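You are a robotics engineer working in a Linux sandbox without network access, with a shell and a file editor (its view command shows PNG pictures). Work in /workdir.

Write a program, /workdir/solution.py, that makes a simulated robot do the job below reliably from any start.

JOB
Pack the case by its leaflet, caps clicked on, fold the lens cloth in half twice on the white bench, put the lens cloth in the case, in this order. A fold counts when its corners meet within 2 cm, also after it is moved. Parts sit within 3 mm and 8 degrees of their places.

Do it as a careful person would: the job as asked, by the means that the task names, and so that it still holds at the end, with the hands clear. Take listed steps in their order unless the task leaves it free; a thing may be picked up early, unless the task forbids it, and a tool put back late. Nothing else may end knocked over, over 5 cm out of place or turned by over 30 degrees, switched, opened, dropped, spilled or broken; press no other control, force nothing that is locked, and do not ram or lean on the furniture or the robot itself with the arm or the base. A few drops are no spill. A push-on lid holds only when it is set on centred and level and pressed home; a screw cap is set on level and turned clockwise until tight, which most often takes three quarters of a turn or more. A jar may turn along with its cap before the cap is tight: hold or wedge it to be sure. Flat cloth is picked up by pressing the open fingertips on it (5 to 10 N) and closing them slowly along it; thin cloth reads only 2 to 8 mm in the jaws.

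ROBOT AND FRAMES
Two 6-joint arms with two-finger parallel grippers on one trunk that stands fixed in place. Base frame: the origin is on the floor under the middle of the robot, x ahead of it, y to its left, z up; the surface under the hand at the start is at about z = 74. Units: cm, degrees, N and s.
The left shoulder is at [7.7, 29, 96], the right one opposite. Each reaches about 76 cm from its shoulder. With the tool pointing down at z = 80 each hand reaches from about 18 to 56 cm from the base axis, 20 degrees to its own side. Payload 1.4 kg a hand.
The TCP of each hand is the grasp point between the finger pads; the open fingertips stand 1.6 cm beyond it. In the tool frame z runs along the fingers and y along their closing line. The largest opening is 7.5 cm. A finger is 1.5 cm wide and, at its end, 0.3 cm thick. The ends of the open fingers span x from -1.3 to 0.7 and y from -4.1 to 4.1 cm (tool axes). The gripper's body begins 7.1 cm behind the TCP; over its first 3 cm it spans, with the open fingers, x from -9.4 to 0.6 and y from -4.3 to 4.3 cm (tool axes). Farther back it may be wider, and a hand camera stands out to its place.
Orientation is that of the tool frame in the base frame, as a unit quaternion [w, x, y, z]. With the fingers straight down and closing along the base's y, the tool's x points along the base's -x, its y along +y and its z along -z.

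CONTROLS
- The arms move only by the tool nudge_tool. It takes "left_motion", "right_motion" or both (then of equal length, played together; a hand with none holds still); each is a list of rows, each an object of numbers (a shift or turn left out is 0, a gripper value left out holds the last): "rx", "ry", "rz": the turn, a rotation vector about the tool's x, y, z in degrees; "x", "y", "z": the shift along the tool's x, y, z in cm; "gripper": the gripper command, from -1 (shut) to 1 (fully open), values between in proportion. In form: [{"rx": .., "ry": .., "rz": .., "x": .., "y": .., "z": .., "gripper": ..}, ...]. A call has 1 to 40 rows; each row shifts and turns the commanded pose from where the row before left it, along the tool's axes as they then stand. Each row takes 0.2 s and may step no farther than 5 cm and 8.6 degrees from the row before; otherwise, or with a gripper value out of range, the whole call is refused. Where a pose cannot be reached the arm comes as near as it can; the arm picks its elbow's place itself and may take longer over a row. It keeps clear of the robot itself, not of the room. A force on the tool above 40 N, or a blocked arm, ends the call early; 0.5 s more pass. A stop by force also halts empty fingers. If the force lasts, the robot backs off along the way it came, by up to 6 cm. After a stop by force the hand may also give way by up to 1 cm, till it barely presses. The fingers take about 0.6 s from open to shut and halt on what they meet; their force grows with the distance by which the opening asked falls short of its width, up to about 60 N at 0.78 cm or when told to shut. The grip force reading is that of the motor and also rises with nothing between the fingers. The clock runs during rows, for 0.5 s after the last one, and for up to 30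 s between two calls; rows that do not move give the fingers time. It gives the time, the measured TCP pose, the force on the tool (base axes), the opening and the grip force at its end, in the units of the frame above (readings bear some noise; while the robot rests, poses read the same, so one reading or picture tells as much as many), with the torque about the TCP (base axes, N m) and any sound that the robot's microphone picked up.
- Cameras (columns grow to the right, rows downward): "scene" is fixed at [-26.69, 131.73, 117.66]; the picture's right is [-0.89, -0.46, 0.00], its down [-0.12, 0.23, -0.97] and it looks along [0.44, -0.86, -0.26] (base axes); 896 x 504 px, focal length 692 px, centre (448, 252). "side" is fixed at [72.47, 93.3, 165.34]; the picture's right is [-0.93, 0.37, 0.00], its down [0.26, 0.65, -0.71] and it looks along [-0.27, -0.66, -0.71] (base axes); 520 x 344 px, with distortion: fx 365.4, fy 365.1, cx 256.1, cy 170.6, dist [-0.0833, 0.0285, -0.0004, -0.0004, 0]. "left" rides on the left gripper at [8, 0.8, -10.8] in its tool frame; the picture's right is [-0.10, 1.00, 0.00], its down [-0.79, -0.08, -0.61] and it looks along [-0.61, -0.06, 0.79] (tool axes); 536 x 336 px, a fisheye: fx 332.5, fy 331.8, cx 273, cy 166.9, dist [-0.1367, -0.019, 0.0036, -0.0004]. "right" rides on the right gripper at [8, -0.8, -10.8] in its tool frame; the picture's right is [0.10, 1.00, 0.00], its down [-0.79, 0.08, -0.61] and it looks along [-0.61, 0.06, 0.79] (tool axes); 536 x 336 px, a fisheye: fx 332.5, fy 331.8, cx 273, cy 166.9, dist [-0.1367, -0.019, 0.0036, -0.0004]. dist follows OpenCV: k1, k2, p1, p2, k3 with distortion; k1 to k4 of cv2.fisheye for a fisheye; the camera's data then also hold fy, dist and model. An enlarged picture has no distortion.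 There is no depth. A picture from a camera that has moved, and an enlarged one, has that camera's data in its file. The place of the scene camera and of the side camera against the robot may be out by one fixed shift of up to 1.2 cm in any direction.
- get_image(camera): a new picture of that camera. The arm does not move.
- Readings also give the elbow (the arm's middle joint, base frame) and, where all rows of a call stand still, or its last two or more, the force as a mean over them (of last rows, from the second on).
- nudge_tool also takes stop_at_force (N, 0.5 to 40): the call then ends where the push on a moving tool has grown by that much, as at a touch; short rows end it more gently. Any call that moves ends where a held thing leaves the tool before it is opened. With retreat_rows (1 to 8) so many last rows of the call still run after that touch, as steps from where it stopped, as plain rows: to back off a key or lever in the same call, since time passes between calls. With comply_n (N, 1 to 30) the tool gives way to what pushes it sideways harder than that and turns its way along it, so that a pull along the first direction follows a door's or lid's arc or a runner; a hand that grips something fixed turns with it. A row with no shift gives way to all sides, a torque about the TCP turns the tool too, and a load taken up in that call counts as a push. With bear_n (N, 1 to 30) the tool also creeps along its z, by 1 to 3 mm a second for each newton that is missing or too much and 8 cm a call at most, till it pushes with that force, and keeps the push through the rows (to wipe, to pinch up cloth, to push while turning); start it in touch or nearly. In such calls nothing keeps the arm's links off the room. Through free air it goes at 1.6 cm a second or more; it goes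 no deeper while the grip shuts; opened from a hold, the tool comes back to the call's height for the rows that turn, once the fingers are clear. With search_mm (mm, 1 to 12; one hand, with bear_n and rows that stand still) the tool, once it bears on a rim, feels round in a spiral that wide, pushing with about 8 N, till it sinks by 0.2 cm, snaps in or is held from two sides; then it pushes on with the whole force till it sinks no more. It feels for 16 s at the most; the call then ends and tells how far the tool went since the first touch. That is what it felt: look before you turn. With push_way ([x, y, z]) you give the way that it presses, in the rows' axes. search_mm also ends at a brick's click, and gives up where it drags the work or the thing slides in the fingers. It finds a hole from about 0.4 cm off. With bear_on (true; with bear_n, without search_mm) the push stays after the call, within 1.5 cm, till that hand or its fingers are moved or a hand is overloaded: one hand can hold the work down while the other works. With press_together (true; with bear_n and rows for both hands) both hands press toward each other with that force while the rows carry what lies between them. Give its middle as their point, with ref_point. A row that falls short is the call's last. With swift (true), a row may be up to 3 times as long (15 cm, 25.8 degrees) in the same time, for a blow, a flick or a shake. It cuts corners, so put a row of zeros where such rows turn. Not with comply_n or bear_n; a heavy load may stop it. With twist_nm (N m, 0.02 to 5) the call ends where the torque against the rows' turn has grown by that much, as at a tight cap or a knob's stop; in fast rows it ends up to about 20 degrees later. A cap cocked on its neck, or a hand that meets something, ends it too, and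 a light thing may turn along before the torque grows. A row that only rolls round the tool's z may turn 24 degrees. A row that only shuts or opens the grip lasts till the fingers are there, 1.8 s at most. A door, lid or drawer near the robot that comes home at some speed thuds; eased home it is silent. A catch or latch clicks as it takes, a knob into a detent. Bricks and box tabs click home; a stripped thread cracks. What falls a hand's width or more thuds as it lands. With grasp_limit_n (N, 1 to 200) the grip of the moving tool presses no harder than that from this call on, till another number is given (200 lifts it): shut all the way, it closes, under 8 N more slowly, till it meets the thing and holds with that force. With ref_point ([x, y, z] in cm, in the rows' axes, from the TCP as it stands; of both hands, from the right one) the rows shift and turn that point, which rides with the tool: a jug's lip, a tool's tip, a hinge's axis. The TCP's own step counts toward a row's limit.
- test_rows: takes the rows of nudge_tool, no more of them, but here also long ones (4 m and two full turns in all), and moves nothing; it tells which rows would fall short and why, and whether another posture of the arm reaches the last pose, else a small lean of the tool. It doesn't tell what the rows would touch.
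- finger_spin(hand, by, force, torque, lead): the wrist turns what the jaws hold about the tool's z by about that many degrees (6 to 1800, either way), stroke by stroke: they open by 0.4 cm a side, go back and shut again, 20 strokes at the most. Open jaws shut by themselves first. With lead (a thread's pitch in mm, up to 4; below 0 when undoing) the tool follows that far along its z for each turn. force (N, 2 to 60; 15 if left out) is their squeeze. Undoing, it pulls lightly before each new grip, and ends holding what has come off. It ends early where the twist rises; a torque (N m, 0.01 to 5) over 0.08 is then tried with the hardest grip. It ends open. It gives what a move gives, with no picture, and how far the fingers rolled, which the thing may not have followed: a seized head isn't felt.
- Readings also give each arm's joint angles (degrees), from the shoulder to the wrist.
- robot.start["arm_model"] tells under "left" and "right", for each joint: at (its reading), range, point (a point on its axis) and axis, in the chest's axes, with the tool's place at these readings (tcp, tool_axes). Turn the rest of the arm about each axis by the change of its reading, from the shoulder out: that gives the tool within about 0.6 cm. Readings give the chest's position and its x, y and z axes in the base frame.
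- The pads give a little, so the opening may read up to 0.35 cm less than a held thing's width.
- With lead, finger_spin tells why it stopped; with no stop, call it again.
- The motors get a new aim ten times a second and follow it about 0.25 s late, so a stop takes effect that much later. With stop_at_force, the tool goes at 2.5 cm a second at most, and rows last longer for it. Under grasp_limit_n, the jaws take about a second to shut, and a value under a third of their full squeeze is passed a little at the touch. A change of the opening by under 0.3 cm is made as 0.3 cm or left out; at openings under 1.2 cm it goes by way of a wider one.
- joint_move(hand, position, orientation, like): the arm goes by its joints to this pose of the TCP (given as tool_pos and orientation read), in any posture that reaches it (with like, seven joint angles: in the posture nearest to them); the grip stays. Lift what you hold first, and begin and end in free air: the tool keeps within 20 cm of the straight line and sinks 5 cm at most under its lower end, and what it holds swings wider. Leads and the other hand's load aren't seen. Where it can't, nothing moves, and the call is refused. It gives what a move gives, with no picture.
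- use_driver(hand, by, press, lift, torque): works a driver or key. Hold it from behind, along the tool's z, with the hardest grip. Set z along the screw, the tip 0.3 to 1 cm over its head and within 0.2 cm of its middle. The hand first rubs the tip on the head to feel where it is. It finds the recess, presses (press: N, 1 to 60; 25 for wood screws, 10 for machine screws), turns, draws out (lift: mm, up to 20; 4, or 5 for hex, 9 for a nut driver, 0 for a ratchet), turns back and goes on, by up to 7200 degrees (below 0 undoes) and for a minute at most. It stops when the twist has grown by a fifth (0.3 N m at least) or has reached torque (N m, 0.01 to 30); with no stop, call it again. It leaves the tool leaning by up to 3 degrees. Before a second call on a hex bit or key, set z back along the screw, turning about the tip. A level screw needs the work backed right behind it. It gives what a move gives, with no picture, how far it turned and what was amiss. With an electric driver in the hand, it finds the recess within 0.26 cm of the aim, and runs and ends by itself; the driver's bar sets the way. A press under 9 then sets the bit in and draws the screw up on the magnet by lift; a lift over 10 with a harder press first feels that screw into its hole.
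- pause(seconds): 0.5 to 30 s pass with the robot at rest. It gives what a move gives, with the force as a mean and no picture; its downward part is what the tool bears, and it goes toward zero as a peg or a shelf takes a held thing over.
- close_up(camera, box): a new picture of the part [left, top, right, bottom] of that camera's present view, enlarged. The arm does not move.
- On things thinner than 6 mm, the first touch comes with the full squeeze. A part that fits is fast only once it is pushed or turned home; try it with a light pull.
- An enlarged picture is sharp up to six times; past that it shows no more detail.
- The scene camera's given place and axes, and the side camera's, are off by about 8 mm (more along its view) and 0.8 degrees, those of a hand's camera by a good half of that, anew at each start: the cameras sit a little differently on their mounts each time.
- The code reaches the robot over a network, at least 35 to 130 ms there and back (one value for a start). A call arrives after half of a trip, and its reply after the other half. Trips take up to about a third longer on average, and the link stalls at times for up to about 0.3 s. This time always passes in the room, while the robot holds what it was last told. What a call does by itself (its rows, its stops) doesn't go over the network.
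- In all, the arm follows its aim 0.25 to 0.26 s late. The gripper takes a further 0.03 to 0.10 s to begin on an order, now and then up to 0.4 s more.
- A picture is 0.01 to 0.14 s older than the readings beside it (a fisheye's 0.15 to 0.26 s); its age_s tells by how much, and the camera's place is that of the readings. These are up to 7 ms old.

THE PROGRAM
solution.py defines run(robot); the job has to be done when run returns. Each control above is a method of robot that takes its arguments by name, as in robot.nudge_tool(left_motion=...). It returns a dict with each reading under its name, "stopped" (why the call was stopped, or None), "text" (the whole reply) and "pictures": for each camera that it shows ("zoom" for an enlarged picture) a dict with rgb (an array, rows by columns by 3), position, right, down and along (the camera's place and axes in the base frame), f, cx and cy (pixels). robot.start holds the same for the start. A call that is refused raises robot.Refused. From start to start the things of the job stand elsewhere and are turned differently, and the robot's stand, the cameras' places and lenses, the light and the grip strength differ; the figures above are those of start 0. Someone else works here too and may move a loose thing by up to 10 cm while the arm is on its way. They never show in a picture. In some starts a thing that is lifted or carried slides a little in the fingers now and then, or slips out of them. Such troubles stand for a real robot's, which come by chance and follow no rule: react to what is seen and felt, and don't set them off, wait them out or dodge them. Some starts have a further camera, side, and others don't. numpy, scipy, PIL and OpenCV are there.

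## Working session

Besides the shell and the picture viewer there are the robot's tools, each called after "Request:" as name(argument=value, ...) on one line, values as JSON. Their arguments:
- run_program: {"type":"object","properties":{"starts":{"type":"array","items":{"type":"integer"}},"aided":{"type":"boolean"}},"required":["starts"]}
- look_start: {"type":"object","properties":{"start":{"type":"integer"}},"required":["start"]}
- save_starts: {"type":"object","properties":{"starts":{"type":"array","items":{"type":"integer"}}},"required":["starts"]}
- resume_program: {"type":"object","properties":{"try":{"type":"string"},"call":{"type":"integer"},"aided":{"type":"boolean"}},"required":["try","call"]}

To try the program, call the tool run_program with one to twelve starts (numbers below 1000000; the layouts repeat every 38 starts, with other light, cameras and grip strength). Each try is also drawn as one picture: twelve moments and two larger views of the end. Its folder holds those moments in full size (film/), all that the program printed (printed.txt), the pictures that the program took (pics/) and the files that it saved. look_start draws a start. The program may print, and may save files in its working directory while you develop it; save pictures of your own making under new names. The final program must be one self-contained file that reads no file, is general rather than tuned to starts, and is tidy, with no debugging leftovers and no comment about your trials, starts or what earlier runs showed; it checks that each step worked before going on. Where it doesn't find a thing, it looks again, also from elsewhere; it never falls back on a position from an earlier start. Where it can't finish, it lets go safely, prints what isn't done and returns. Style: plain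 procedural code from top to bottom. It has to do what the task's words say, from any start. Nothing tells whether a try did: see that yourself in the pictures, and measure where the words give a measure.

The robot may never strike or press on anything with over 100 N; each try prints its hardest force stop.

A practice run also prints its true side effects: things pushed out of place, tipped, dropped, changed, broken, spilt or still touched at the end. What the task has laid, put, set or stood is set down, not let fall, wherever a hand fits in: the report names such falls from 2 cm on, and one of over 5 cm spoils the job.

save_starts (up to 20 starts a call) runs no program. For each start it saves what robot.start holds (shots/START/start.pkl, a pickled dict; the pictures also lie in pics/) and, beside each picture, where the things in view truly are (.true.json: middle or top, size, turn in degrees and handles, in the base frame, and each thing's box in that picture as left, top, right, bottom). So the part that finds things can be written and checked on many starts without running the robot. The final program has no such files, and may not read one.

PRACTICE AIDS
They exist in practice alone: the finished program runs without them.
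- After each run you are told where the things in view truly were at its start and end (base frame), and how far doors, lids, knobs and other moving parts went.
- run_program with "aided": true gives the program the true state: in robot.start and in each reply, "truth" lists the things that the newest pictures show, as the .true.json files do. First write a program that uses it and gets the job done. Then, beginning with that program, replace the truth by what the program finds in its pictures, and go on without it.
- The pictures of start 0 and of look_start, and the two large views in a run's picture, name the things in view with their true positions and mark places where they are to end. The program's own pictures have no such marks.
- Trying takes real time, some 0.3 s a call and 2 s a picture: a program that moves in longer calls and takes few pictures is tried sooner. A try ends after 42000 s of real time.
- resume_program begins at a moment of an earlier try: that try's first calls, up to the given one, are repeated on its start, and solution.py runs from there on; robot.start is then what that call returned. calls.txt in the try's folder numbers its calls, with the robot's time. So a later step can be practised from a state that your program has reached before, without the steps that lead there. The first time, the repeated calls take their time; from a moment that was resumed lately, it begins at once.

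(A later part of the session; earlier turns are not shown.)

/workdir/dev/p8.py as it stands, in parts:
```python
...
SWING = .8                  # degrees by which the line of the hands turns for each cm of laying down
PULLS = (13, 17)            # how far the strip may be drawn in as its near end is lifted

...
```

```bash
cd /workdir/dev; cat p1.py p3.py
```

```text
"""Packs the lens care kit by its leaflet, folds the lens cloth twice and lays it in the case.

Lengths are in cm and angles in degrees. Poses are 4 x 4 matrices in the base frame.
"""
import contextlib
import functools

import cv2
import numpy as np
from scipy.spatial import ConvexHull
from scipy.spatial.transform import Rotation

BENCH = 74.0
SIDE, OTHER = {'left': 1.0, 'right': -1.0}, {'left': 'right', 'right': 'left'}
LIMITS = np.array([[-148, 173], [-88, 118], [2, 175], [-88, 88], [2, 178], [-118, 118]], float)
UPPER_ARM, FOREARM, ELBOW_BEND = 26.4, np.hypot(24.5, 6.0), np.arctan2(24.5, 6.0)
FULL_OPEN = 7.5

# Colours are relative to the white of the bench.
COLOUR = {
    'blue': (.23, .39, .63), 'foam': (.3, .3, .33), 'black': (.27, .27, .28), 'glass': (.53, .53, .56),
    'silver': (1.08, 1.08, 1.09), 'pink': (1.11, .96, .95), 'tan': (.7, .53, .36), 'bristle': (.33, .3, .28),
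    'red': (.8, .25, .23), 'mint': (.7, .88, .75), 'white': (1.15, 1.15, 1.14), 'teal': (.34, .72, .82),
    'green': (.32, .66, .41), 'yellow': (1.02, .84, .2), 'cloth': (1.05, .92, .48)}

# Outline of each round part from its foot up: (height, radius, colour of the band that ends here).
PROFILE = {
    'loupe': [(0, 2.1, ''), (1.42, 2.1, 'black'), (1.42, 1.78, 'black'), (3.59, 1.78, 'black'), (3.59, 1.28, 'black'),
              (3.2, 1.28, 'black'), (3.2, 0, 'glass')],
    'tin': [(0, 2.21, ''), (.09, 2.3, 'silver'), (2.37, 2.3, 'silver'), (2.37, 2.04, 'silver'), (3.03, 2.04, 'silver'),
            (3.2, 1.81, 'silver'), (3.2, 0, 'pink')],
    'blower': [(0, 1.8, ''), (.1, 1.89, 'red'), (1.6, 1.89, 'red'), (2.6, 2.24, 'red'), (4.3, 2.24, 'red'),
               (6.2, .8, 'red'), (6.2, .57, 'red'), (9.2, .24, 'black'), (9.2, 0, 'black')],
    'brush': [(0, 1, ''), (.08, 1.07, 'tan'), (4.22, 1.07, 'tan'), (4.22, .94, 'tan'), (5.26, .94, 'silver'),
              (6.88, 1.16, 'bristle'), (7.58, .63, 'bristle'), (7.58, 0, 'bristle')],
    'cleaner': [(0, 1.64, ''), (.06, 1.7, 'teal'), (1.82, 1.7, 'teal'), (4.82, 1.7, 'white'), (5.84, 1.7, 'teal'),
                (6.04, 1.49, 'teal'), (6.04, 1.09, 'teal'), (7.04, 1.09, 'white'), (7.04, .6, 'white'),
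                (8.15, .6, 'white'), (8.15, 0, 'white')],
    'swab tube': [(0, 1.28, ''), (5.92, 1.28, 'mint'), (5.92, 1.05, 'mint'), (6.67, 1.05, 'mint'), (6.86, .78, 'mint'),
                  (6.86, 0, 'white')],
    'tin cap': [(0, 2.31, ''), (.09, 2.4, 'yellow'), (1.05, 2.4, 'yellow'), (1.14, 2.31, 'yellow'), (1.14, 0, 'yellow')],
    'swab cap': [(0, 1.33, ''), (.06, 1.39, 'green'), (1.24, 1.39, 'green'), (1.34, 1.29, 'green'), (1.34, 0, 'green')],
    'cleaner cap': [(0, 1.35, ''), (.1, 1.45, 'white'), (2.46, 1.45, 'white'), (2.54, 1.37, 'white'), (2.54, 0, 'white')]}
SHAPE = {name: np.array([p[:2] for p in outline], float) for name, outline in PROFILE.items()}

# The case, in its own frame: the origin is under its middle and the pockets lie toward +y.
CASE_HALF, CASE_RIM, DIVIDER, FOAM_TOP, CASE_FLOOR = np.array([9.7, 16.1]), 2.22, 2.42, 1.76, .42
FOAM_MIDDLE, FOAM_HALF = np.array([0, 9.49]), np.array([9.34, 6.24])
BAY_MIDDLE, BAY_HALF = np.array([0, -6.4]), np.array([9.3, 9.3])
POCKET = {'loupe': (-6.2, 6.4, 2.15), 'tin': (-6.2, 12.6, 2.35), 'blower': (0, 6.4, 1.95),
          'brush': (0, 12.6, 1.15), 'cleaner': (6.2, 6.4, 1.76), 'swab tube': (6.2, 12.6, 1.35)}

W = {}      # the robot, its latest readings and all that is known about the scene


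class Trouble(Exception):
    """A step could not be done."""


# ---------------------------------------------------------------- geometry and arm model

def rot(v):
    return cv2.Rodrigues(np.radians(np.asarray(v, float)))[0]


def pose(R, p):
    T = np.eye(4)
    T[:3, :3], T[:3, 3] = R, p
    return T


def shift(x=0.0, y=0.0, z=0.0):
    return pose(np.eye(3), [x, y, z])


def twist(v):
    """The pose of a six-vector: shift, then rotation vector."""
    return pose(rot(v[3:]), v[:3])


def inv(T):
    return pose(T[:3, :3].T, -T[:3, :3].T @ T[:3, 3])


def between(A, B):
    """The six-vector that leads from pose A to pose B, in A's axes."""
    D = inv(A) @ B
    return np.r_[D[:3, 3], Rotation.from_matrix(D[:3, :3]).as_rotvec(degrees=True)]


def apply(T, points):
    return np.asarray(points, float) @ T[:3, :3].T + T[:3, 3]


def norm(v):
    return np.linalg.norm(v, axis=-1)


def unit(v):
    return v / (norm(v)[..., None] + 1e-12)


def direction(angle):
    return np.stack([np.cos(np.radians(angle)), np.sin(np.radians(angle))], -1)


def bearing(v):
    return np.degrees(np.arctan2(v[1], v[0]))


def tool(p, yaw=0.0, pitch=0.0):
    """Fingers down at p, leaning forward by pitch and turned about the vertical by yaw."""
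    return pose(rot([0, 0, yaw]) @ rot([0, 180 - pitch, 0]), p)


def chain(hand, q):
    """The tool's pose, and a point and the direction of each joint axis, at joint angles q."""
    s = SIDE[hand]
    points = np.array([[6, 30 * s, 92], [8, 30 * s, 96], [8, 30 * s, 122.4], [32.5, 30 * s, 128.4],
                       [39.9, 30 * s, 128.4], [43.4, 30 * s, 128.4]])
    axes = np.array([[0, 0, -s], [0, 1, 0], [0, 1, 0], [0, 1, 0], [0, 0, s], [-s, 0, 0]])
    T, moved_points, moved_axes = np.eye(4), [], []
    for p, a, angle in zip(points, axes, q - np.array([0, 0, 90, 0, 90, 0])):
        moved_points.append(apply(T, p))
        moved_axes.append(T[:3, :3] @ a)
        R = rot(a * angle)
        T = T @ pose(R, p - R @ p)
    return T @ tool([56.53, 30 * s, 124.0], 0, 90), np.array(moved_points), np.array(moved_axes)


def forward(hand, q):
    return chain(hand, q)[0]


def joints_for(hand, T):
    """Joint angles for one pose or an array of poses; the elbow is past straight where the arm is too short."""
    s = SIDE[hand]
    x, z, p = T[..., :3, 0], T[..., :3, 2], T[..., :3, 3]
    wrist = p - 16.63 * z - 4.4 * x - [6, 30 * s, 96]
    azimuth = np.arctan2(wrist[..., 1], wrist[..., 0])
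    c, n = np.cos(azimuth), np.sin(azimuth)
    z_out, z_side = z[..., 0] * c + z[..., 1] * n, z[..., 1] * c - z[..., 0] * n
    x_out, x_side = x[..., 0] * c + x[..., 1] * n, x[..., 1] * c - x[..., 0] * n
    dip = np.arctan2(-z[..., 2], z_out)
    dip = np.where(dip < -np.pi / 2, dip + 2 * np.pi, dip)
    swing = np.arcsin(np.clip(z_side, -1, 1))
    r = np.hypot(wrist[..., 0], wrist[..., 1]) - 2 - 7.4 * np.cos(dip)
    h = wrist[..., 2] + 7.4 * np.sin(dip)
    k = (r * r + h * h - UPPER_ARM ** 2 - FOREARM ** 2) / (2 * UPPER_ARM * FOREARM)
    bend = np.arccos(np.clip(k, -1, 1))
    shoulder = np.arctan2(r, h) - np.arctan2(FOREARM * np.sin(bend), UPPER_ARM + FOREARM * np.cos(bend))
    elbow = bend - ELBOW_BEND
    roll = np.arctan2(np.cos(swing) * x_side - np.sin(swing) * (x_out * np.cos(dip) - x[..., 2] * np.sin(dip)),
                      -x_out * np.sin(dip) - x[..., 2] * np.cos(dip))
    return np.degrees(np.stack([-s * azimuth, shoulder, elbow + np.pi / 2 - 3 * np.maximum(k - 1, 0),
                                dip - shoulder - elbow, np.pi / 2 + s * swing, -s * roll], -1))


def joint_room(hand, T):
    """How many degrees the nearest joint stays from its limit or the elbow from straight."""
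    q = np.array([joints_for(hand, T), joints_for(hand, shift(*-W['drift'][hand]) @ T) - W['offset'][hand]])
    return np.minimum(np.minimum(q - LIMITS[:, 0], LIMITS[:, 1] - q).min(-1), (q[..., 2] - 22) / 2).min(0)


def jacobian(hand, q, T):
    """Shift and turn of the frame T, in its own axes, for one degree of each joint."""
    _, points, axes = chain(hand, q)
    return np.vstack([(np.radians(np.cross(axes, T[:3, 3] - points)) @ T[:3, :3]).T, (axes @ T[:3, :3]).T])


def read_pose(hand):
    return forward(hand, read_joints(hand))


def read_joints(hand):
    """The joints' readings, refined by the finer reading of the tool's place."""
    q = np.delete(W['reply'][hand + '_joint angles'], 2)
    here = forward(hand, q)[:3, 3]
    J = jacobian(hand, q, shift(*here))[:3]
    return q + J.T @ np.linalg.solve(J @ J.T + .03 * np.eye(3), W['reply'][hand + '_tool_pos'] - here)


def steering(hand, q):
    """Degrees of each joint for one cm of the tool along each base axis."""
    return np.linalg.inv(jacobian(hand, q, shift(*forward(hand, q)[:3, 3])))[:, :3]


def joint_error(hand, steer):
    """By how much the joints differ from their readings: fixed offsets, and a bounded drift of the tool."""
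    drift = steer @ W['drift'][hand]
    return W['offset'][hand] + drift / max(1, abs(drift).max() / 10)


def tool_now(hand):
    """Where the tool really is, by the calibration."""
    q = read_joints(hand)
    return forward(hand, q + joint_error(hand, steering(hand, q)))


def height_of(name):
    return SHAPE[name][:, 0].max()


def opening(hand):
    return W['reply'][hand + '_width']


# ---------------------------------------------------------------- moving the arms

SLACK = np.array([.15, .9, .3, .45, .45, .4])       # degrees by which each joint trails its command
STIFFNESS = np.array([1.4, 1.4, 1.4, .175, .175, .175])     # N m per degree


def call(tool_name, **arguments):
    try:
        W['reply'] = getattr(W['robot'], tool_name)(**arguments)
    except W['robot'].Refused as refusal:
        raise Trouble('the robot refused a move: %s' % refusal)
    W['heard'] += ' '.join(line for line in W['reply']['text'].split('\n') if line.startswith('heard'))
    return W['reply']


def path_to(A, B, step=3.0, turn=6.0, least=1):
    """Poses along the straight way from A to B, without A."""
    v = between(A, B)
    n = max(least, int(np.ceil(max(norm(v[:3]) / step, norm(v[3:]) / turn))))
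    return [A @ twist(v * k / n) for k in range(1, n + 1)]


def paths_to(starts, ends, step=3.0, turn=6.0):
    """Straight ways for each hand in ends, all with the same number of poses."""
    n = max(len(path_to(starts[hand], T, step, turn)) for hand, T in ends.items())
    return {hand: path_to(starts[hand], T, step, turn, n) for hand, T in ends.items()}


def send(angles, widths=None, **how):
    """Commands each hand through its list of joint angles; tells whether all rows ran."""
    poses, grips = {hand: [W['command'][hand]] for hand in angles}, []
    for i, row in enumerate(zip(*angles.values())):
        ways = paths_to({hand: way[-1] for hand, way in poses.items()},
                        {hand: forward(hand, q) for hand, q in zip(angles, row)}, 4.9, 8.4)
        for hand, way in ways.items():
            poses[hand] += way
        grips += [{} if widths is None else {'gripper': float(min(2 * widths[i] / FULL_OPEN - 1, 1))}] * len(way)
    for i in range(0, len(grips), 40):
        rows = {hand + '_motion': [dict(zip(('x', 'y', 'z', 'rx', 'ry', 'rz'), map(float, between(A, B))), **grip)
                                   for A, B, grip in zip(way[i:], way[i + 1:], grips[i:i + 40])]
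                for hand, way in poses.items()}
        reply = call('nudge_tool', **rows, **how, grasp_limit_n=max(W['squeeze'][hand] for hand in angles))
        for hand, way in poses.items():
            W['command'][hand] = way[:i + 41][-1]
            if read_joints(hand)[2] < 16:       # an elbow that is past straight doesn't come back by itself
                anchor(hand, W['command'][hand])
            elif reply['stopped'] or how or 'out of reach' in reply['text'] or hand in W['adrift']:
                anchor(hand, read_pose(hand))
        if reply['stopped']:
            return False
    return True


def learn_sag(hand, before):
    """Updates the middle of each joint's dead band from a move in free air that began at these angles."""
    q, sag = read_joints(hand), W['sag'][hand]
    lag = joints_for(hand, W['command'][hand]) - q
    found = np.where(abs(q - before) > .12, lag - SLACK * np.sign(q - before), np.clip(sag, lag - SLACK, lag + SLACK))
    W['sag'][hand] = np.clip(sag + .3 * (found - sag), -1.5, 1.5)


def motor_angles(hand, T):
    """What the joints read when the tool really is at the pose, or as near to it as they go."""
    low, high = LIMITS[:, 0] + [1, 1, 25, 1, 1, 1], LIMITS[:, 1] - 1
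    q = real = np.clip(joints_for(hand, T), low, high)
    for _ in range(4):
        q = np.clip(real - joint_error(hand, steering(hand, q)), low, high)
    return q


def anchor(hand, command):
    """Commands a pose by the joints, after which the commanded pose is known exactly; if refused, it is adrift."""
    W['command'][hand] = command
    W['adrift'].add(hand)
    with contextlib.suppress(Trouble):
        call('joint_move', hand=hand, position=command[:3, 3].tolist(), like=np.insert(joints_for(hand, command), 2, 0).tolist(),
             orientation=np.roll(Rotation.from_matrix(command[:3, :3]).as_quat(), 1).tolist())
        W['adrift'].remove(hand)


def follow(ways, width=None, **how):
    """Runs each hand along its list of poses, each joint's command leading by its dead band."""
    angles = {}
    for hand, poses in ways.items():
        q = np.array([read_joints(hand)] + [motor_angles(hand, T) for T in poses])
        angles[hand] = q[1:] + W['sag'][hand] + SLACK * np.tanh(np.diff(q, axis=0) / .05)
    return send(angles, None if width is None else np.broadcast_to(width, len(poses)), **how)


def glide(hand, T, step=3.0, width=None):
    return follow({hand: path_to(tool_now(hand), T, step, 2.5 * step)}, width)


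def set_fingers(hand, widths):
    """Runs the fingers through the widths while the arm's command stays."""
    return send({hand: [joints_for(hand, W['command'][hand])] * len(widths)}, widths)


def miss_of(hand, goal, grip):
    """Shift and turn (base axes) still needed to bring the frame grip, which rides on the tool, to the goal."""
    now = tool_now(hand) @ grip
    v = between(now, goal)
    return np.r_[now[:3, :3] @ v[:3], now[:3, :3] @ v[3:]]


def settle(hand, goal, grip=np.eye(4), within=(.1, .1, .2, 1.5, 1.5, 3), tries=8):
    """Brings the frame grip to the goal although the joints stick and slip, by moving few of them at a time."""
    extra = np.zeros(6)
    for _ in range(tries):
        miss = miss_of(hand, goal, grip) / within
        if max(norm(miss[:2]), *abs(miss[2:])) < 1:
            return True
        q = read_joints(hand)
        now = tool_now(hand)
        J = jacobian(hand, joints_for(hand, now), shift(*(now @ grip)[:3, 3])) / np.array(within)[:, None]
        options = []
        for subset in range(1, 64):
            moving = np.array([subset >> i & 1 for i in range(6)], bool)
            K = J * moving
            step = np.linalg.solve(K.T @ K + .05 * np.eye(6), K.T @ miss)
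            step = np.sign(step) * np.maximum(abs(step), np.minimum(SLACK, .3))
            options.append((((miss - K @ step) ** 2).sum() + ((K * np.minimum(SLACK, .3) / 2) ** 2).sum(), step))
        step = min(options, key=lambda option: option[0])[1]
        if not send({hand: [q + step + W['sag'][hand] + np.sign(step) * (SLACK + extra)]}):
            return False
        learn_sag(hand, q)
        stuck = (step != 0) & ((read_joints(hand) - q) * np.sign(step) < .12)
        extra = np.where(stuck, np.minimum(extra + .1, .6), 0)
    return False


# ---------------------------------------------------------------- keeping clear

def hand_points(width):
    """Points on the outside of the fingers, the palm, the wrist and the camera, in the tool frame."""
    points = []
    for z in (1.6, 1, .3, -.5, -1.5, -2.8, -4.2, -5.6, -7.1):
        front, thick = -.9 + .98 * (z - 1.6), .35 + .22 * (1.6 - z)
        points += [(x, s * (width / 2 + y), z) for x in np.linspace(front, .7, 2 + int((.7 - front) / 1.3))
                   for y in (0, thick) for s in (1, -1)]
    points += [(x, y, z) for x in np.linspace(-9.4, .7, 6) for y in np.linspace(-4.5, 4.5, 7) for z in (-7.1, -10.1)]
    points += [(-4.4 + r * np.cos(t), r * np.sin(t), z) for r, z in ((3.2, -13), (4.5, -16), (4.5, -20), (4.5, -24))
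               for t in np.arange(12) * np.pi / 6]
    points += [(x, y, z) for x in (2.5, 4.5, 6.5, 8.3, 10.2) for y in (-2.3, -.8, .8, 2.3) for z in (-10.2, -13)]
    return np.array(points)


def part_points(name):
    return np.vstack([ring_points(0, 0, z, r, 1)[:, :3] for z, r in SHAPE[name] if r > 0])


def obstacles(points, skip=()):
    """For each of the blocks and discs that the scene is made of: how far beside it the points lie, and its top."""
    def beside(xy, middle, half):
        return np.maximum(abs(xy[..., 0] - middle[0]) - half[0], abs(xy[..., 1] - middle[1]) - half[1])

    yield beside(points, (0, 0), (16, 45)), 85.5                        # the robot's own beam and shoulders
    yield np.hypot(points[..., 0] - 6.5, abs(points[..., 1]) - 30) - 5.5, 140.0
    for name, T in W['scene'].items():
        if name == 'case':
            local = apply(inv(T), points)
            edge = beside(local, (0, 0), CASE_HALF)
            yield edge, BENCH + FOAM_TOP
            yield abs(edge + .18) - .18, BENCH + CASE_RIM
            yield beside(local, (0, 3.08), (CASE_HALF[0], .18)), BENCH + DIVIDER
            for front, top in ((13, 4), (14.5, 8), (16, 13), (18, 28)):     # the leaflet leans back behind the case
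                yield beside(local, (front + 20, 3), (20, 28)), BENCH + top
        elif name not in skip:
            outline = np.vstack([SHAPE[name], (SHAPE[name][1:] + SHAPE[name][:-1]) / 2])
            if T[2, 2] > .95:
                distance = norm(points[..., :2] - T[:2, 3])
                for z, r in outline:
                    if ((outline >= (z, r)).all(1)).sum() == 1:
                        yield distance - r, T[2, 3] + z
            else:
                for z, r in outline:
                    middle = apply(T, [0, 0, z])
                    yield norm(points[..., :2] - middle[:2]) - r, middle[2] + r * norm(T[:2, 2])


def floor_under(points, margin, skip=()):
    """The height of the highest thing within the margin of each point, seen from above."""
    height = np.full(points.shape[:-1], BENCH)
    for distance, top in obstacles(points, skip):
        height[(distance < margin) & (height < top)] = top
    return height


def floor_map(margin, skip=()):
    return floor_under(grid_points(*[np.arange(-100, 100, .4)] * 2), margin, skip).reshape(500, 500)


def on_map(heights, points):
    return heights[tuple(np.clip(points[..., i] * 2.5 + 250.5, 0, 499).astype(int) for i in (0, 1))]


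def crowding(clouds, skip=()):
    """For each cloud of points a cost that grows as it nears things; about 1 where it all but touches one."""
    cost = np.exp((BENCH - clouds[..., 2].min(-1)) / .3)
    for distance, top in obstacles(clouds, skip):
        cost += np.exp(np.minimum(-np.maximum(distance, clouds[..., 2] - top).min(-1) / .3, 9))
    return cost


def placed_points(poses, points):
    return np.einsum('nij,kj->nki', poses[:, :3, :3], points) + poses[:, None, :3, 3]


def heading(T):
    """Yaw and pitch of a tool pose."""
    yaw = np.degrees(np.arctan2(-T[0, 1], T[1, 1]))
    along = rot([0, 0, -yaw]) @ T[:3, 2]
    return np.array([yaw, np.degrees(np.arctan2(along[0], -along[2]))])


def route(hand, A, B, width, load=()):
    """Poses from A to B along the lowest and shortest curve that clears everything, or None.

    load is a held thing's name and points on it, in the tool frame.
    """
    points = np.vstack([hand_points(width), *load[1:]])
    qa, qb = joints_for(hand, A), joints_for(hand, B)
    t = np.linspace(0, 1, 20 + int(max(norm(B[:2, 3] - A[:2, 3]), norm(qb - qa) / 4)))[:, None]
    poses = np.array([forward(hand, q) for q in qa + t * (qb - qa)])
    cloud = placed_points(poses, points) - poses[:, None, :3, 3]
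    pulls = np.array([(0, 0)] + [(r * np.cos(a), r * np.sin(a)) for r in (10, 24) for a in np.arange(8) * np.pi / 4])
    ways = (A[:2, 3] + t * t * (3 - 2 * t) * (B[:2, 3] - A[:2, 3]) + 3 * t * (1 - t) ** 2 * pulls[:, None, None]
            + 3 * t * t * (1 - t) * pulls[:, None]).reshape(-1, len(t), 2)
    run = np.cumsum(norm(np.diff(ways, axis=1, prepend=ways[:, :1])), 1)
    swept = ways[:, :, None] + cloud[..., :2]
    poses, options = np.tile(poses, (len(ways), 1, 1, 1)), []
    for margin, penalty in ((2.2, 0), (1.5, 2), (.9, 6), (.4, 12)):
        need = (on_map(floor_map(margin, load[:1]), swept) + margin - cloud[..., 2]).max(-1)
        need = np.maximum(need, min(A[2, 3], B[2, 3]))
        need[:, [0, -1]] = np.maximum(need[:, [0, -1]], [A[2, 3], B[2, 3]])
        heights = (need[:, None] - np.maximum(abs(run[..., None] - run[:, None]) - 1.2, 0)).max(-1)
        poses[..., :3, 3] = np.dstack([ways, heights])
        room = joint_room(hand, poses).min(1)
        cost = (penalty + .12 * run[:, -1] + heights.max(1) / 2 + heights.mean(1) / 2 + np.maximum(4 - room, 0) / 2
                + np.where(room > min(0, *joint_room(hand, np.array([A, B]))) - 4, 0, np.inf))
        options.append((cost.min(), poses[cost.argmin()].copy()))
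        if cost.min() < heights.min() + 12:
            break
    cost, poses = min(options, key=lambda option: option[0])
    if np.isinf(cost):
        return None
    poses = np.array([A] + path_to(A, poses[0], .5) + list(poses) + path_to(poses[-1], B, .5))
    rows = np.cumsum(np.maximum(norm(np.diff(poses[:, :3, 3], axis=0)) / (2 if load else 3),
                                abs(np.diff(joints_for(hand, poses), axis=0)).max(1) / 7))
    return list(poses[1:][np.diff(np.floor(rows), prepend=0) > 0]) + [B]


def travel(hand, T, width=None, load=()):
    poses = route(hand, tool_now(hand), T, max(opening(hand), width or 0), load)
    if poses is None:
        raise Trouble('there is no free way for the %s hand' % hand)
    if not follow({hand: poses}, width):
        raise Trouble('the %s hand met something on its way' % hand)


def back_off():
    """Lifts the empty hands that are low, after something has gone amiss."""
    for hand in SIDE:
        W['squeeze'][hand] = 200
        if tool_now(hand)[2, 3] < BENCH + 12:
            set_fingers(hand, [max(opening(hand), 4)] * 2)
            glide(hand, shift(z=6) @ tool_now(hand), 1)


def park(hand):
    """Takes the hand out of the way, to where its camera overlooks the case."""
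    place = np.array([26, 44 * SIDE[hand], 103])
    target = apply(W['scene'].get('case', shift(55, -20)), [-3, 6, 0])
    travel(hand, tool(place, bearing(target - place), 25), FULL_OPEN)


def park_both():
    park('left')
    park('right')
    W['active'] = None
```

```bash
cd /workdir/dev; cat p7.py; cat z2.py z4.py z1.py mk.sh pf.py
```

```text
# ---------------------------------------------------------------- seeing the cloth

CELL = .25
MAP_X, MAP_Y = np.arange(10, 95, CELL), np.arange(-55, 75, CELL)


def top_view(views, z=BENCH + .15):
    """The bench seen from above, put together from the views, and where any of them shows it."""
    places = grid_points(MAP_X, MAP_Y, z)
    total, sight = np.zeros((len(places), 3)), np.zeros(len(places))
    for view in views:
        pixels, eye = project(view, places), view['camera'][:3, 3] - places
        weight = usable(view, pixels) * (30 * eye[:, 2] / norm(eye) ** 2) ** 6
        total += sample(view['image'], pixels) * weight[:, None]
        sight += weight
    return (total / (sight[:, None] + 1e-12)).reshape(len(MAP_X), len(MAP_Y), 3), sight.reshape(len(MAP_X), -1) > .003


def yellowness(colours):
    """1 for the cloth and 0 for the bench, in light and in shade."""
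    red, green, blue = np.moveaxis(colours, -1, 0)
    return np.clip((1 - blue / (green + 1e-3)) / .55, 0, 1) * (green > .7 * red) * (red > .95 * green) * (red > .25)


def find_front(views):
    """The x at which the bench begins."""
    image, seen = top_view(views, BENCH)
    pale = (image.min(2) > .55) & (image.min(2) > .8 * image.max(2)) | (yellowness(image) > .5)
    span = abs(MAP_Y - W['scene']['case'][1, 3] - 10) < 40
    off = ((seen & ~pale)[:, span].sum(1) >= .7 * seen[:, span].sum(1))
    nearest = min(T[0, 3] for T in W['scene'].values())
    return MAP_X[off & (MAP_X < nearest)].max(initial=17) + 1


def cloth_outline(views):
    """Points around the largest yellow patch, and those of them beyond which nothing is seen."""
    image, seen = top_view(views)
    yellow = (seen & (yellowness(image) > .5)).astype(np.uint8)
    contours = cv2.findContours(cv2.morphologyEx(yellow, cv2.MORPH_OPEN, np.ones((3, 3))), cv2.RETR_EXTERNAL,
                                cv2.CHAIN_APPROX_NONE)[0]
    contour = max(contours, key=cv2.contourArea, default=None)
    if contour is None or cv2.contourArea(contour) * CELL ** 2 < 35:
        return np.zeros((0, 2)), np.zeros((0, 2))
    columns, rows = contour[:, 0].T
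    outline = np.c_[MAP_X[rows], MAP_Y[columns]]
    return outline, outline[cv2.erode(seen.astype(np.uint8), np.ones((5, 5)))[rows, columns] == 0]


def rectangle(outline, line=90):
    """The smallest rectangle around the points: middle, the axis nearest to the line, width along it, and length."""
    (x, y), sizes, angle = cv2.minAreaRect(outline.astype(np.float32))
    k = round((line - angle) / 90)
    return np.array([x, y]), angle + 90 * k, sizes[k % 2] - .5, sizes[1 - k % 2] - .5


def spots(piece, ahead, across):
    """Points of a rectangle, by shares of its half length and half width."""
    middle, line, width, length = piece
    return (middle + np.multiply.outer(ahead, direction(line - 90)) * length / 2
            + np.multiply.outer(across, direction(line)) * width / 2)


def see_cloth(hand, piece):
    """Looks at the cloth, which is thought to be this rectangle, till all of its outline is seen."""
    views, need = [], np.ones(8)
    targets = spots(piece, [-1, -1, -1, 0, 1, 1, 1, 0], [-1, 0, 1, 1, 1, 0, -1, -1])
    for attempt in range(8):
        hand, T, worth = best_view([hand] if attempt < 4 else SIDE, np.c_[targets, np.full(len(need), BENCH)], need)
        use(hand)
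        travel(hand, T, FULL_OPEN)
        views.append(look(hand))
        outline, unsure = cloth_outline(views)
        if len(unsure) < .01 * len(outline):
            return outline, views
        need = need * (1 - .8 * worth)
        if len(unsure):
            unsure = unsure[::1 + len(unsure) // 8]
            targets = np.vstack([targets, unsure + 3 * unit(unsure - outline.mean(0))])
            need = np.r_[need / 3, np.ones(len(unsure))]
    raise Trouble('the cloth is not in plain sight')


def see_edge(view, start, along, inward):
    """How far inward of the stretch from start to start + along the view shows an edge of the cloth, or None."""
    across = np.arange(-3, 3.01, .05)
    places = start + np.linspace(0, 1, 15)[:, None, None] * along + across[:, None] * inward
    pixels = project(view, np.dstack([places, np.full(places.shape[:2], BENCH + .15)]))
    yellow, seen = yellowness(sample(view['image'], pixels)), usable(view, pixels)
    steps = np.where(seen[:, 12:] & seen[:, :-12], yellow[:, 12:] - yellow[:, :-12], 0)
    found = [np.average(across[6:-6], weights=np.maximum(s - .7 * s.max(), 0)) for s in steps if s.max() > .5]
    return np.median(found) if len(found) > 3 else None


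def see_corner(view, place, course, leg=1.5, height=.15):
    """The corner of the cloth that lies near the place and points along the course, or None if it is hidden.

    It is the corner of the right angle that just holds the cloth's tip, over legs of the given length.
    """
    steps = np.arange(-3 - leg, 4, .05)
    places = place + steps[:, None, None] * direction(course - 45) + steps[:, None] * direction(course + 45)
    pixels = project(view, np.dstack([places, np.full(places.shape[:2], BENCH + height)]))
    seen = usable(view, pixels)
    yellow = ((yellowness(sample(view['image'], pixels)) > .5) & seen).astype(np.uint8)
    cells = np.argwhere(cv2.morphologyEx(yellow, cv2.MORPH_OPEN, np.ones((5, 5))))
    if not len(cells):
        return None
    i, j = cells[cells.sum(1) > cells.sum(1).max() - leg / .05].max(0)
    plain = 10 < min(i, j) and max(i, j) < len(steps) - 6 and seen[norm(places - places[i, j]) < .7].all()
    return places[i, j] if plain else None


def cloth_share(view, place, reach):
    """How much of the bench within reach of the place the view shows to be cloth."""
    pixels = project(view, grid_points(*(np.linspace(-reach, reach, 9) + place[:, None])))
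    return (usable(view, pixels) & (yellowness(sample(view['image'], pixels)) > .5)).mean()



_run=run
def run(robot):
    try: _run(robot)
    except Exception: log(traceback.format_exc());print('CRASH',traceback.format_exc()[-200:])
    log('END',len(CALLS),W['reply']['time_s'],round(time.time()-T0))
    if 'truth' in robot.start and not MOCK: verdict();st('end')
    dump()

def pack_case(): pass
def verdict(): pass
def stow(*a): pass
_run4=run
def run(robot):
    OPT.update(VAR.get(START,{}));ROLL['left']=OPT.get('roll',ROLL['left'])
    if START in VAR: print(VAR[START])
    try: _run4(robot)
    except Exception: log(traceback.format_exc());print('CRASH',traceback.format_exc()[-200:])
    dump()
VAR={1391: {'inl': 1.5}, 1414: {'inl': 1.5}, 1417: {'inl': 1.5}, 1411: {'inl': 1.5}, 1410: {'inl': 1.5}, 1436: {'inl': 1.5}, 1429: {'inl': 1.1}, 1452: {'inl': 1.1}, 1455: {'inl': 1.1}, 1449: {'inl': 1.1}, 1448: {'inl': 1.1}, 1474: {'inl': 1.1}}
def tipstate(tag,way,stays):
    r=tc();c=np.zeros((4,3)) if r is None else np.c_[(r[:,:2]-FR['o'])@np.c_[FR['u'],[-FR['u'][1],FR['u'][0]]],r[:,2]-74]
    log('  ',tag,*['| %.2f %.1f %.1f'%(fingertips(h)@way+opening(h)/2-stays[h],np.degrees(tool_now(h)[2,1]*np.sign(tool_now(h)[:3,1]@way)),opening(h)) for h in SIDE],c[:,0].round(1),c[1:3,2].round(1))



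FR={};H=['left'];MOCK=os.getcwd().startswith('/tmp/mock');CC=[None]
_call3=call
def call(tool_name,**a):
    r=_call3(tool_name,**a)
    for t in r.get('truth',[]):
        if t['name']=='lens cloth' and 'own_corners' in t: CC[0]=(len(CALLS),np.array(t['own_corners']));CALLS[-1]['corners']=CC[0][1]
    return r
def tc(): return CC[0][1] if CC[0] and CC[0][0]==len(CALLS) else true_cloth() if 'truth' in W['robot'].start and not MOCK else None
def st(tag,pic=False):
    r=tc()
    if r is None: return
    u=FR.get('u',np.array([1.,0]))
    if FR.get('follow'): u=direction(bearing(fingertips(W['active'])[:2]-r[:,:2].mean(0))+135)
    M=np.c_[u,[-u[1],u[0]]];o=r[2,:2] if FR.get('follow') or 'o' not in FR else FR['o'];c=(r[:,:2]-o)@M;d=norm(r[:,None]-r[None])
    tp=[np.r_[(fingertips(h)[:2]-o)@M,fingertips(h)[2]-74].round(1) for h in (['left'] if not FR.get('follow') else [W['active']])]
    log(f'{tag:7s} u',c[:,0].round(1),'v',c[:,1].round(1),'z',(r[:,2]-74).round(1),'max',d.max().round(1),'w',opening('left'),opening('right'),*tp,len(CALLS))
    if pic: scenepic(tag,r.mean(0)+[-4,-6,2],half=(85,50))
    return r
def gaps(r): return '%.1f/%.1f'%(norm(r[:,None]-r[None]).max(),norm((r[:,None]-r[None])[...,:2]).max())
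_note1=note
def note(tag):
    if type(tag)==tuple:
        if tag[0]=='stage':
            log('STAGE',tag[1],'call',len(CALLS),W['reply']['time_s'],round(time.time()-T0),tag[2]);dump()
            if tag[1]=='PACKED' and 'truth' in W['robot'].start and not MOCK: verdict()
            c=tc()
            if tag[1]=='STRIP' and c is not None: c=c[:,:2];FR.update(u=unit(c[0]+c[3]-c[1]-c[2]),o=c[2]);st('strip')
            if tag[1]=='PACKET': FR['follow']=1
        elif tag[0]=='scoop':
            _,t,ends,way=tag;way=np.r_[way,0];r=tc();c=np.zeros((4,3)) if r is None else np.c_[(r[:,:2]-FR['o'])@np.c_[FR['u'],[-FR['u'][1],FR['u'][0]]],r[:,2]-74]
            log('  ',t,*['| %.1f %.1f %.1f'%((fingertips(h)-(ends[h]@TIP)[:3,3])@way+opening(h)/2,np.degrees(tool_now(h)[2,1]*np.sign(tool_now(h)[:3,1]@way)),opening(h)) for h in SIDE if h in ends],c[:,int(abs(way[1])>.7)].round(1),c[1:3,2].round(1))
        elif tag[0] in('fold','drag','aim','cost') or tag[0]=='pair' and tag[1]>6: log(*tag)
        else: _note1(tag)
    elif tag.endswith('2') or tag in('nipped','left','dragged'):
        r=st(tag,tag in FR.get('pics',('rel2','end2')))
        if tag in('rel2','end2','left') and r is not None: print(tag,gaps(r),end=' ')
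    elif tag=='rel':
        c=tc()
        if c is None: return
        U=unit((c[1]+c[2]-c[0]-c[3])[:2]);u,v=c[:,:2]@U,c[:,:2]@direction(bearing(U)-90)
        print('fold 1 gap %.1f %.1f shear %.1f %.1f'%(v[0]-v[3],v[1]-v[2],u[0]-u[3],u[1]-u[2]),end=' ')
T0=time.time()
if MOCK:
    def cloth_share(*a): return 0
    def pack_case(_p=pack_case):
        if os.environ.get('PACK'): return _p()
        for n in ORDER: W['scene'][n]=goal_of(n)
    def see_cloth(hand,piece):
        if min(piece[2:])>18: piece=(*piece[:2],28.2,28.2)
        return spots((*piece[:2],piece[2]+.5,piece[3]+.5),np.array([-1,-1,1,1]),np.array([-1,1,1,-1])),[]
#!/bin/bash
cd /workdir/dev; cat "$@" > /workdir/solution.py; python3 -m py_compile /workdir/solution.py
from tv import *
import time,tv
VS,C=load('083_start500')
case=W['scene']['case'].copy()
for cx,cy in[(x,y) for x in(48,53,58,63) for y in(-29.5,-19.5,-14.5,-9.5)][int(sys.argv[1])::2]:
    W['scene']={'case':shift(cx-case[0,3],cy-case[1,3])@case}
    for n in ORDER: W['scene'][n]=goal_of(n)
    W['front']=cx-28.5;W['floor']=floor_map(1.7);o=[];t=time.time()
    tv.note=lambda t:o.append(t[2]) if t[0]=='cost' else 0
    try: g,l=plan_strip((np.array([45,cy+40]),90,28.2,28.2));m=g+4.75*direction(l+90)
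    except Trouble: print(cx,cy,o);continue
    t=time.time()-t;W['floor']=floor_map(.8);ms=m+np.array([(0,0),(1.2,0),(-1.2,0),(0,1.5),(0,-1.2)])
    print(cx,cy,o,m,l,*[flip_costs(ms,l+90,14.2,28.5,p).round() for p in PULLS],'%.0fs'%t)
```

```bash
cd /workdir/dev; sed -i 's/^PULLS = (13, 17)            #/PULLS = (13, 17, 21)        #/' p8.py; grep -n "^PULLS" p8.py; cat tv.py; (timeout 500 python3 pf.py 0 > /tmp/pf0.txt 2>&1 &); timeout 500 python3 pf.py 1; sleep 5; cat /tmp/pf0.txt; nproc
```

```text
19:PULLS = (13, 17, 21)        # how far the strip may be drawn in as its near end is lifted
"""rectified views: python3 dev/tv.py run cx,cy half n0:n1 [z]"""
import sys,os,pickle;os.chdir('/workdir')
exec(''.join(open(f'dev/p{i}.py').read() for i in range(1,9)))
note=lambda *a:None
np.set_printoptions(precision=2,suppress=True,linewidth=200)
class Lazy(dict):
    def __missing__(s,k):
        if k!='image': raise KeyError(k)
        s[k]=cv2.imdecode(s['jpg'],1).astype(np.float32)/np.float32(s['white']);return s[k]
def load(run):
    VS,S,C=pickle.load(open(f'runs/{run}/d.pkl','rb'));W.update(S)
    VS=[Lazy(v) for v in VS]
    for v in VS: v['jpg']=v.pop('image')
    return VS,C
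def rect_view(v,c,half,z=74.2,s=10):
    xs=c[0]+np.arange(half[0],-half[0],-1/s);ys=c[1]+np.arange(half[1],-half[1],-1/s);P=grid_points(xs,ys,z);px=project(v,P)
    im=(sample(v['image'],px)*in_picture(v,px)[:,None]).reshape(len(xs),len(ys),3);im=np.ascontiguousarray((im[...,::-1]*200).clip(0,255).astype(np.uint8))
    def at(p): return (int((c[1]+half[1]-p[1])*s),int((c[0]+half[0]-p[0])*s))
    for k in range(-40,80,5):
        cv2.line(im,at((k,c[1]+half[1])),at((k,c[1]+half[1]-.6)),(0,0,255));cv2.line(im,at((c[0]+half[0],k)),at((c[0]+half[0]-.6,k)),(0,0,255))
    cv2.drawMarker(im,at((v['tool']@TIP)[:2,3]),(255,0,0),0,10);cv2.putText(im,f"{v['hand']} {v['n']}",(4,22),0,.45,(0,0,255))
    return im
if __name__=='__main__':
    ims=[]
    for a in sys.argv[1:]:
        run,c,ns=a.split(':');VS,C=load(run);c=np.array(eval(c));n0,n1=eval(ns)
        for v in VS:
            if n0<=v['n']<=n1 and v['dist'] is not None: ims.append(rect_view(v,c,(18,12)));print(v['n'],v['hand'],v['camera'][:3,3],(v['tool']@TIP)[:3,3])
    cv2.imwrite('v/a.png',np.hstack(ims))
48 -19.5 [np.float64(2.2)] [40.5 18.5] 20 [2. 2. 2. 2. 2.] [ 4.  3. 54.  4.  4.] [ 56.  56. 505. 505.  57.] 8s
48 -9.5 [np.float64(10.3)] [45.  30.5] 10 [545. 545. 545. 546. 545.] [520. 547.  72. 548.  42.] [ 8.  8. 61.  9.  7.] 7s
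53 -19.5 [np.float64(2.0)] [45.5 20. ] 0 [2. 2. 2. 2. 2.] [3. 4. 3. 3. 3.] [55. 55. 55. 55. 55.] 8s
53 -9.5 [np.float64(4.6)] [45.5 18.5] 0 [227. 227. 227. 227. 227.] [4. 4. 4. 3. 4.] [55. 55. 55. 55. 55.] 6s
58 -19.5 [np.float64(1.8)] [46. 20.] 0 [2. 2. 1. 2. 1.] [53. 53. 53. 53. 53.] [55. 55. 55. 55. 55.] 7s
58 -9.5 [np.float64(2.5)] [46.  18.5] 0 [2. 2. 2. 2. 2.] [53. 53. 53. 53. 53.] [55. 55. 55. 55. 55.] 7s
63 -19.5 [np.float64(2.9)] [51. 17.] 0 [2. 3. 2. 2. 2.] [53. 53. 53. 53. 53.] [55. 55. 55. 55. 55.] 7s
63 -9.5 [np.float64(2.9)] [51. 17.] 0 [2. 3. 2. 2. 2.] [53. 53. 53. 53. 53.] [55. 55. 55. 55. 55.] 6s
2
```

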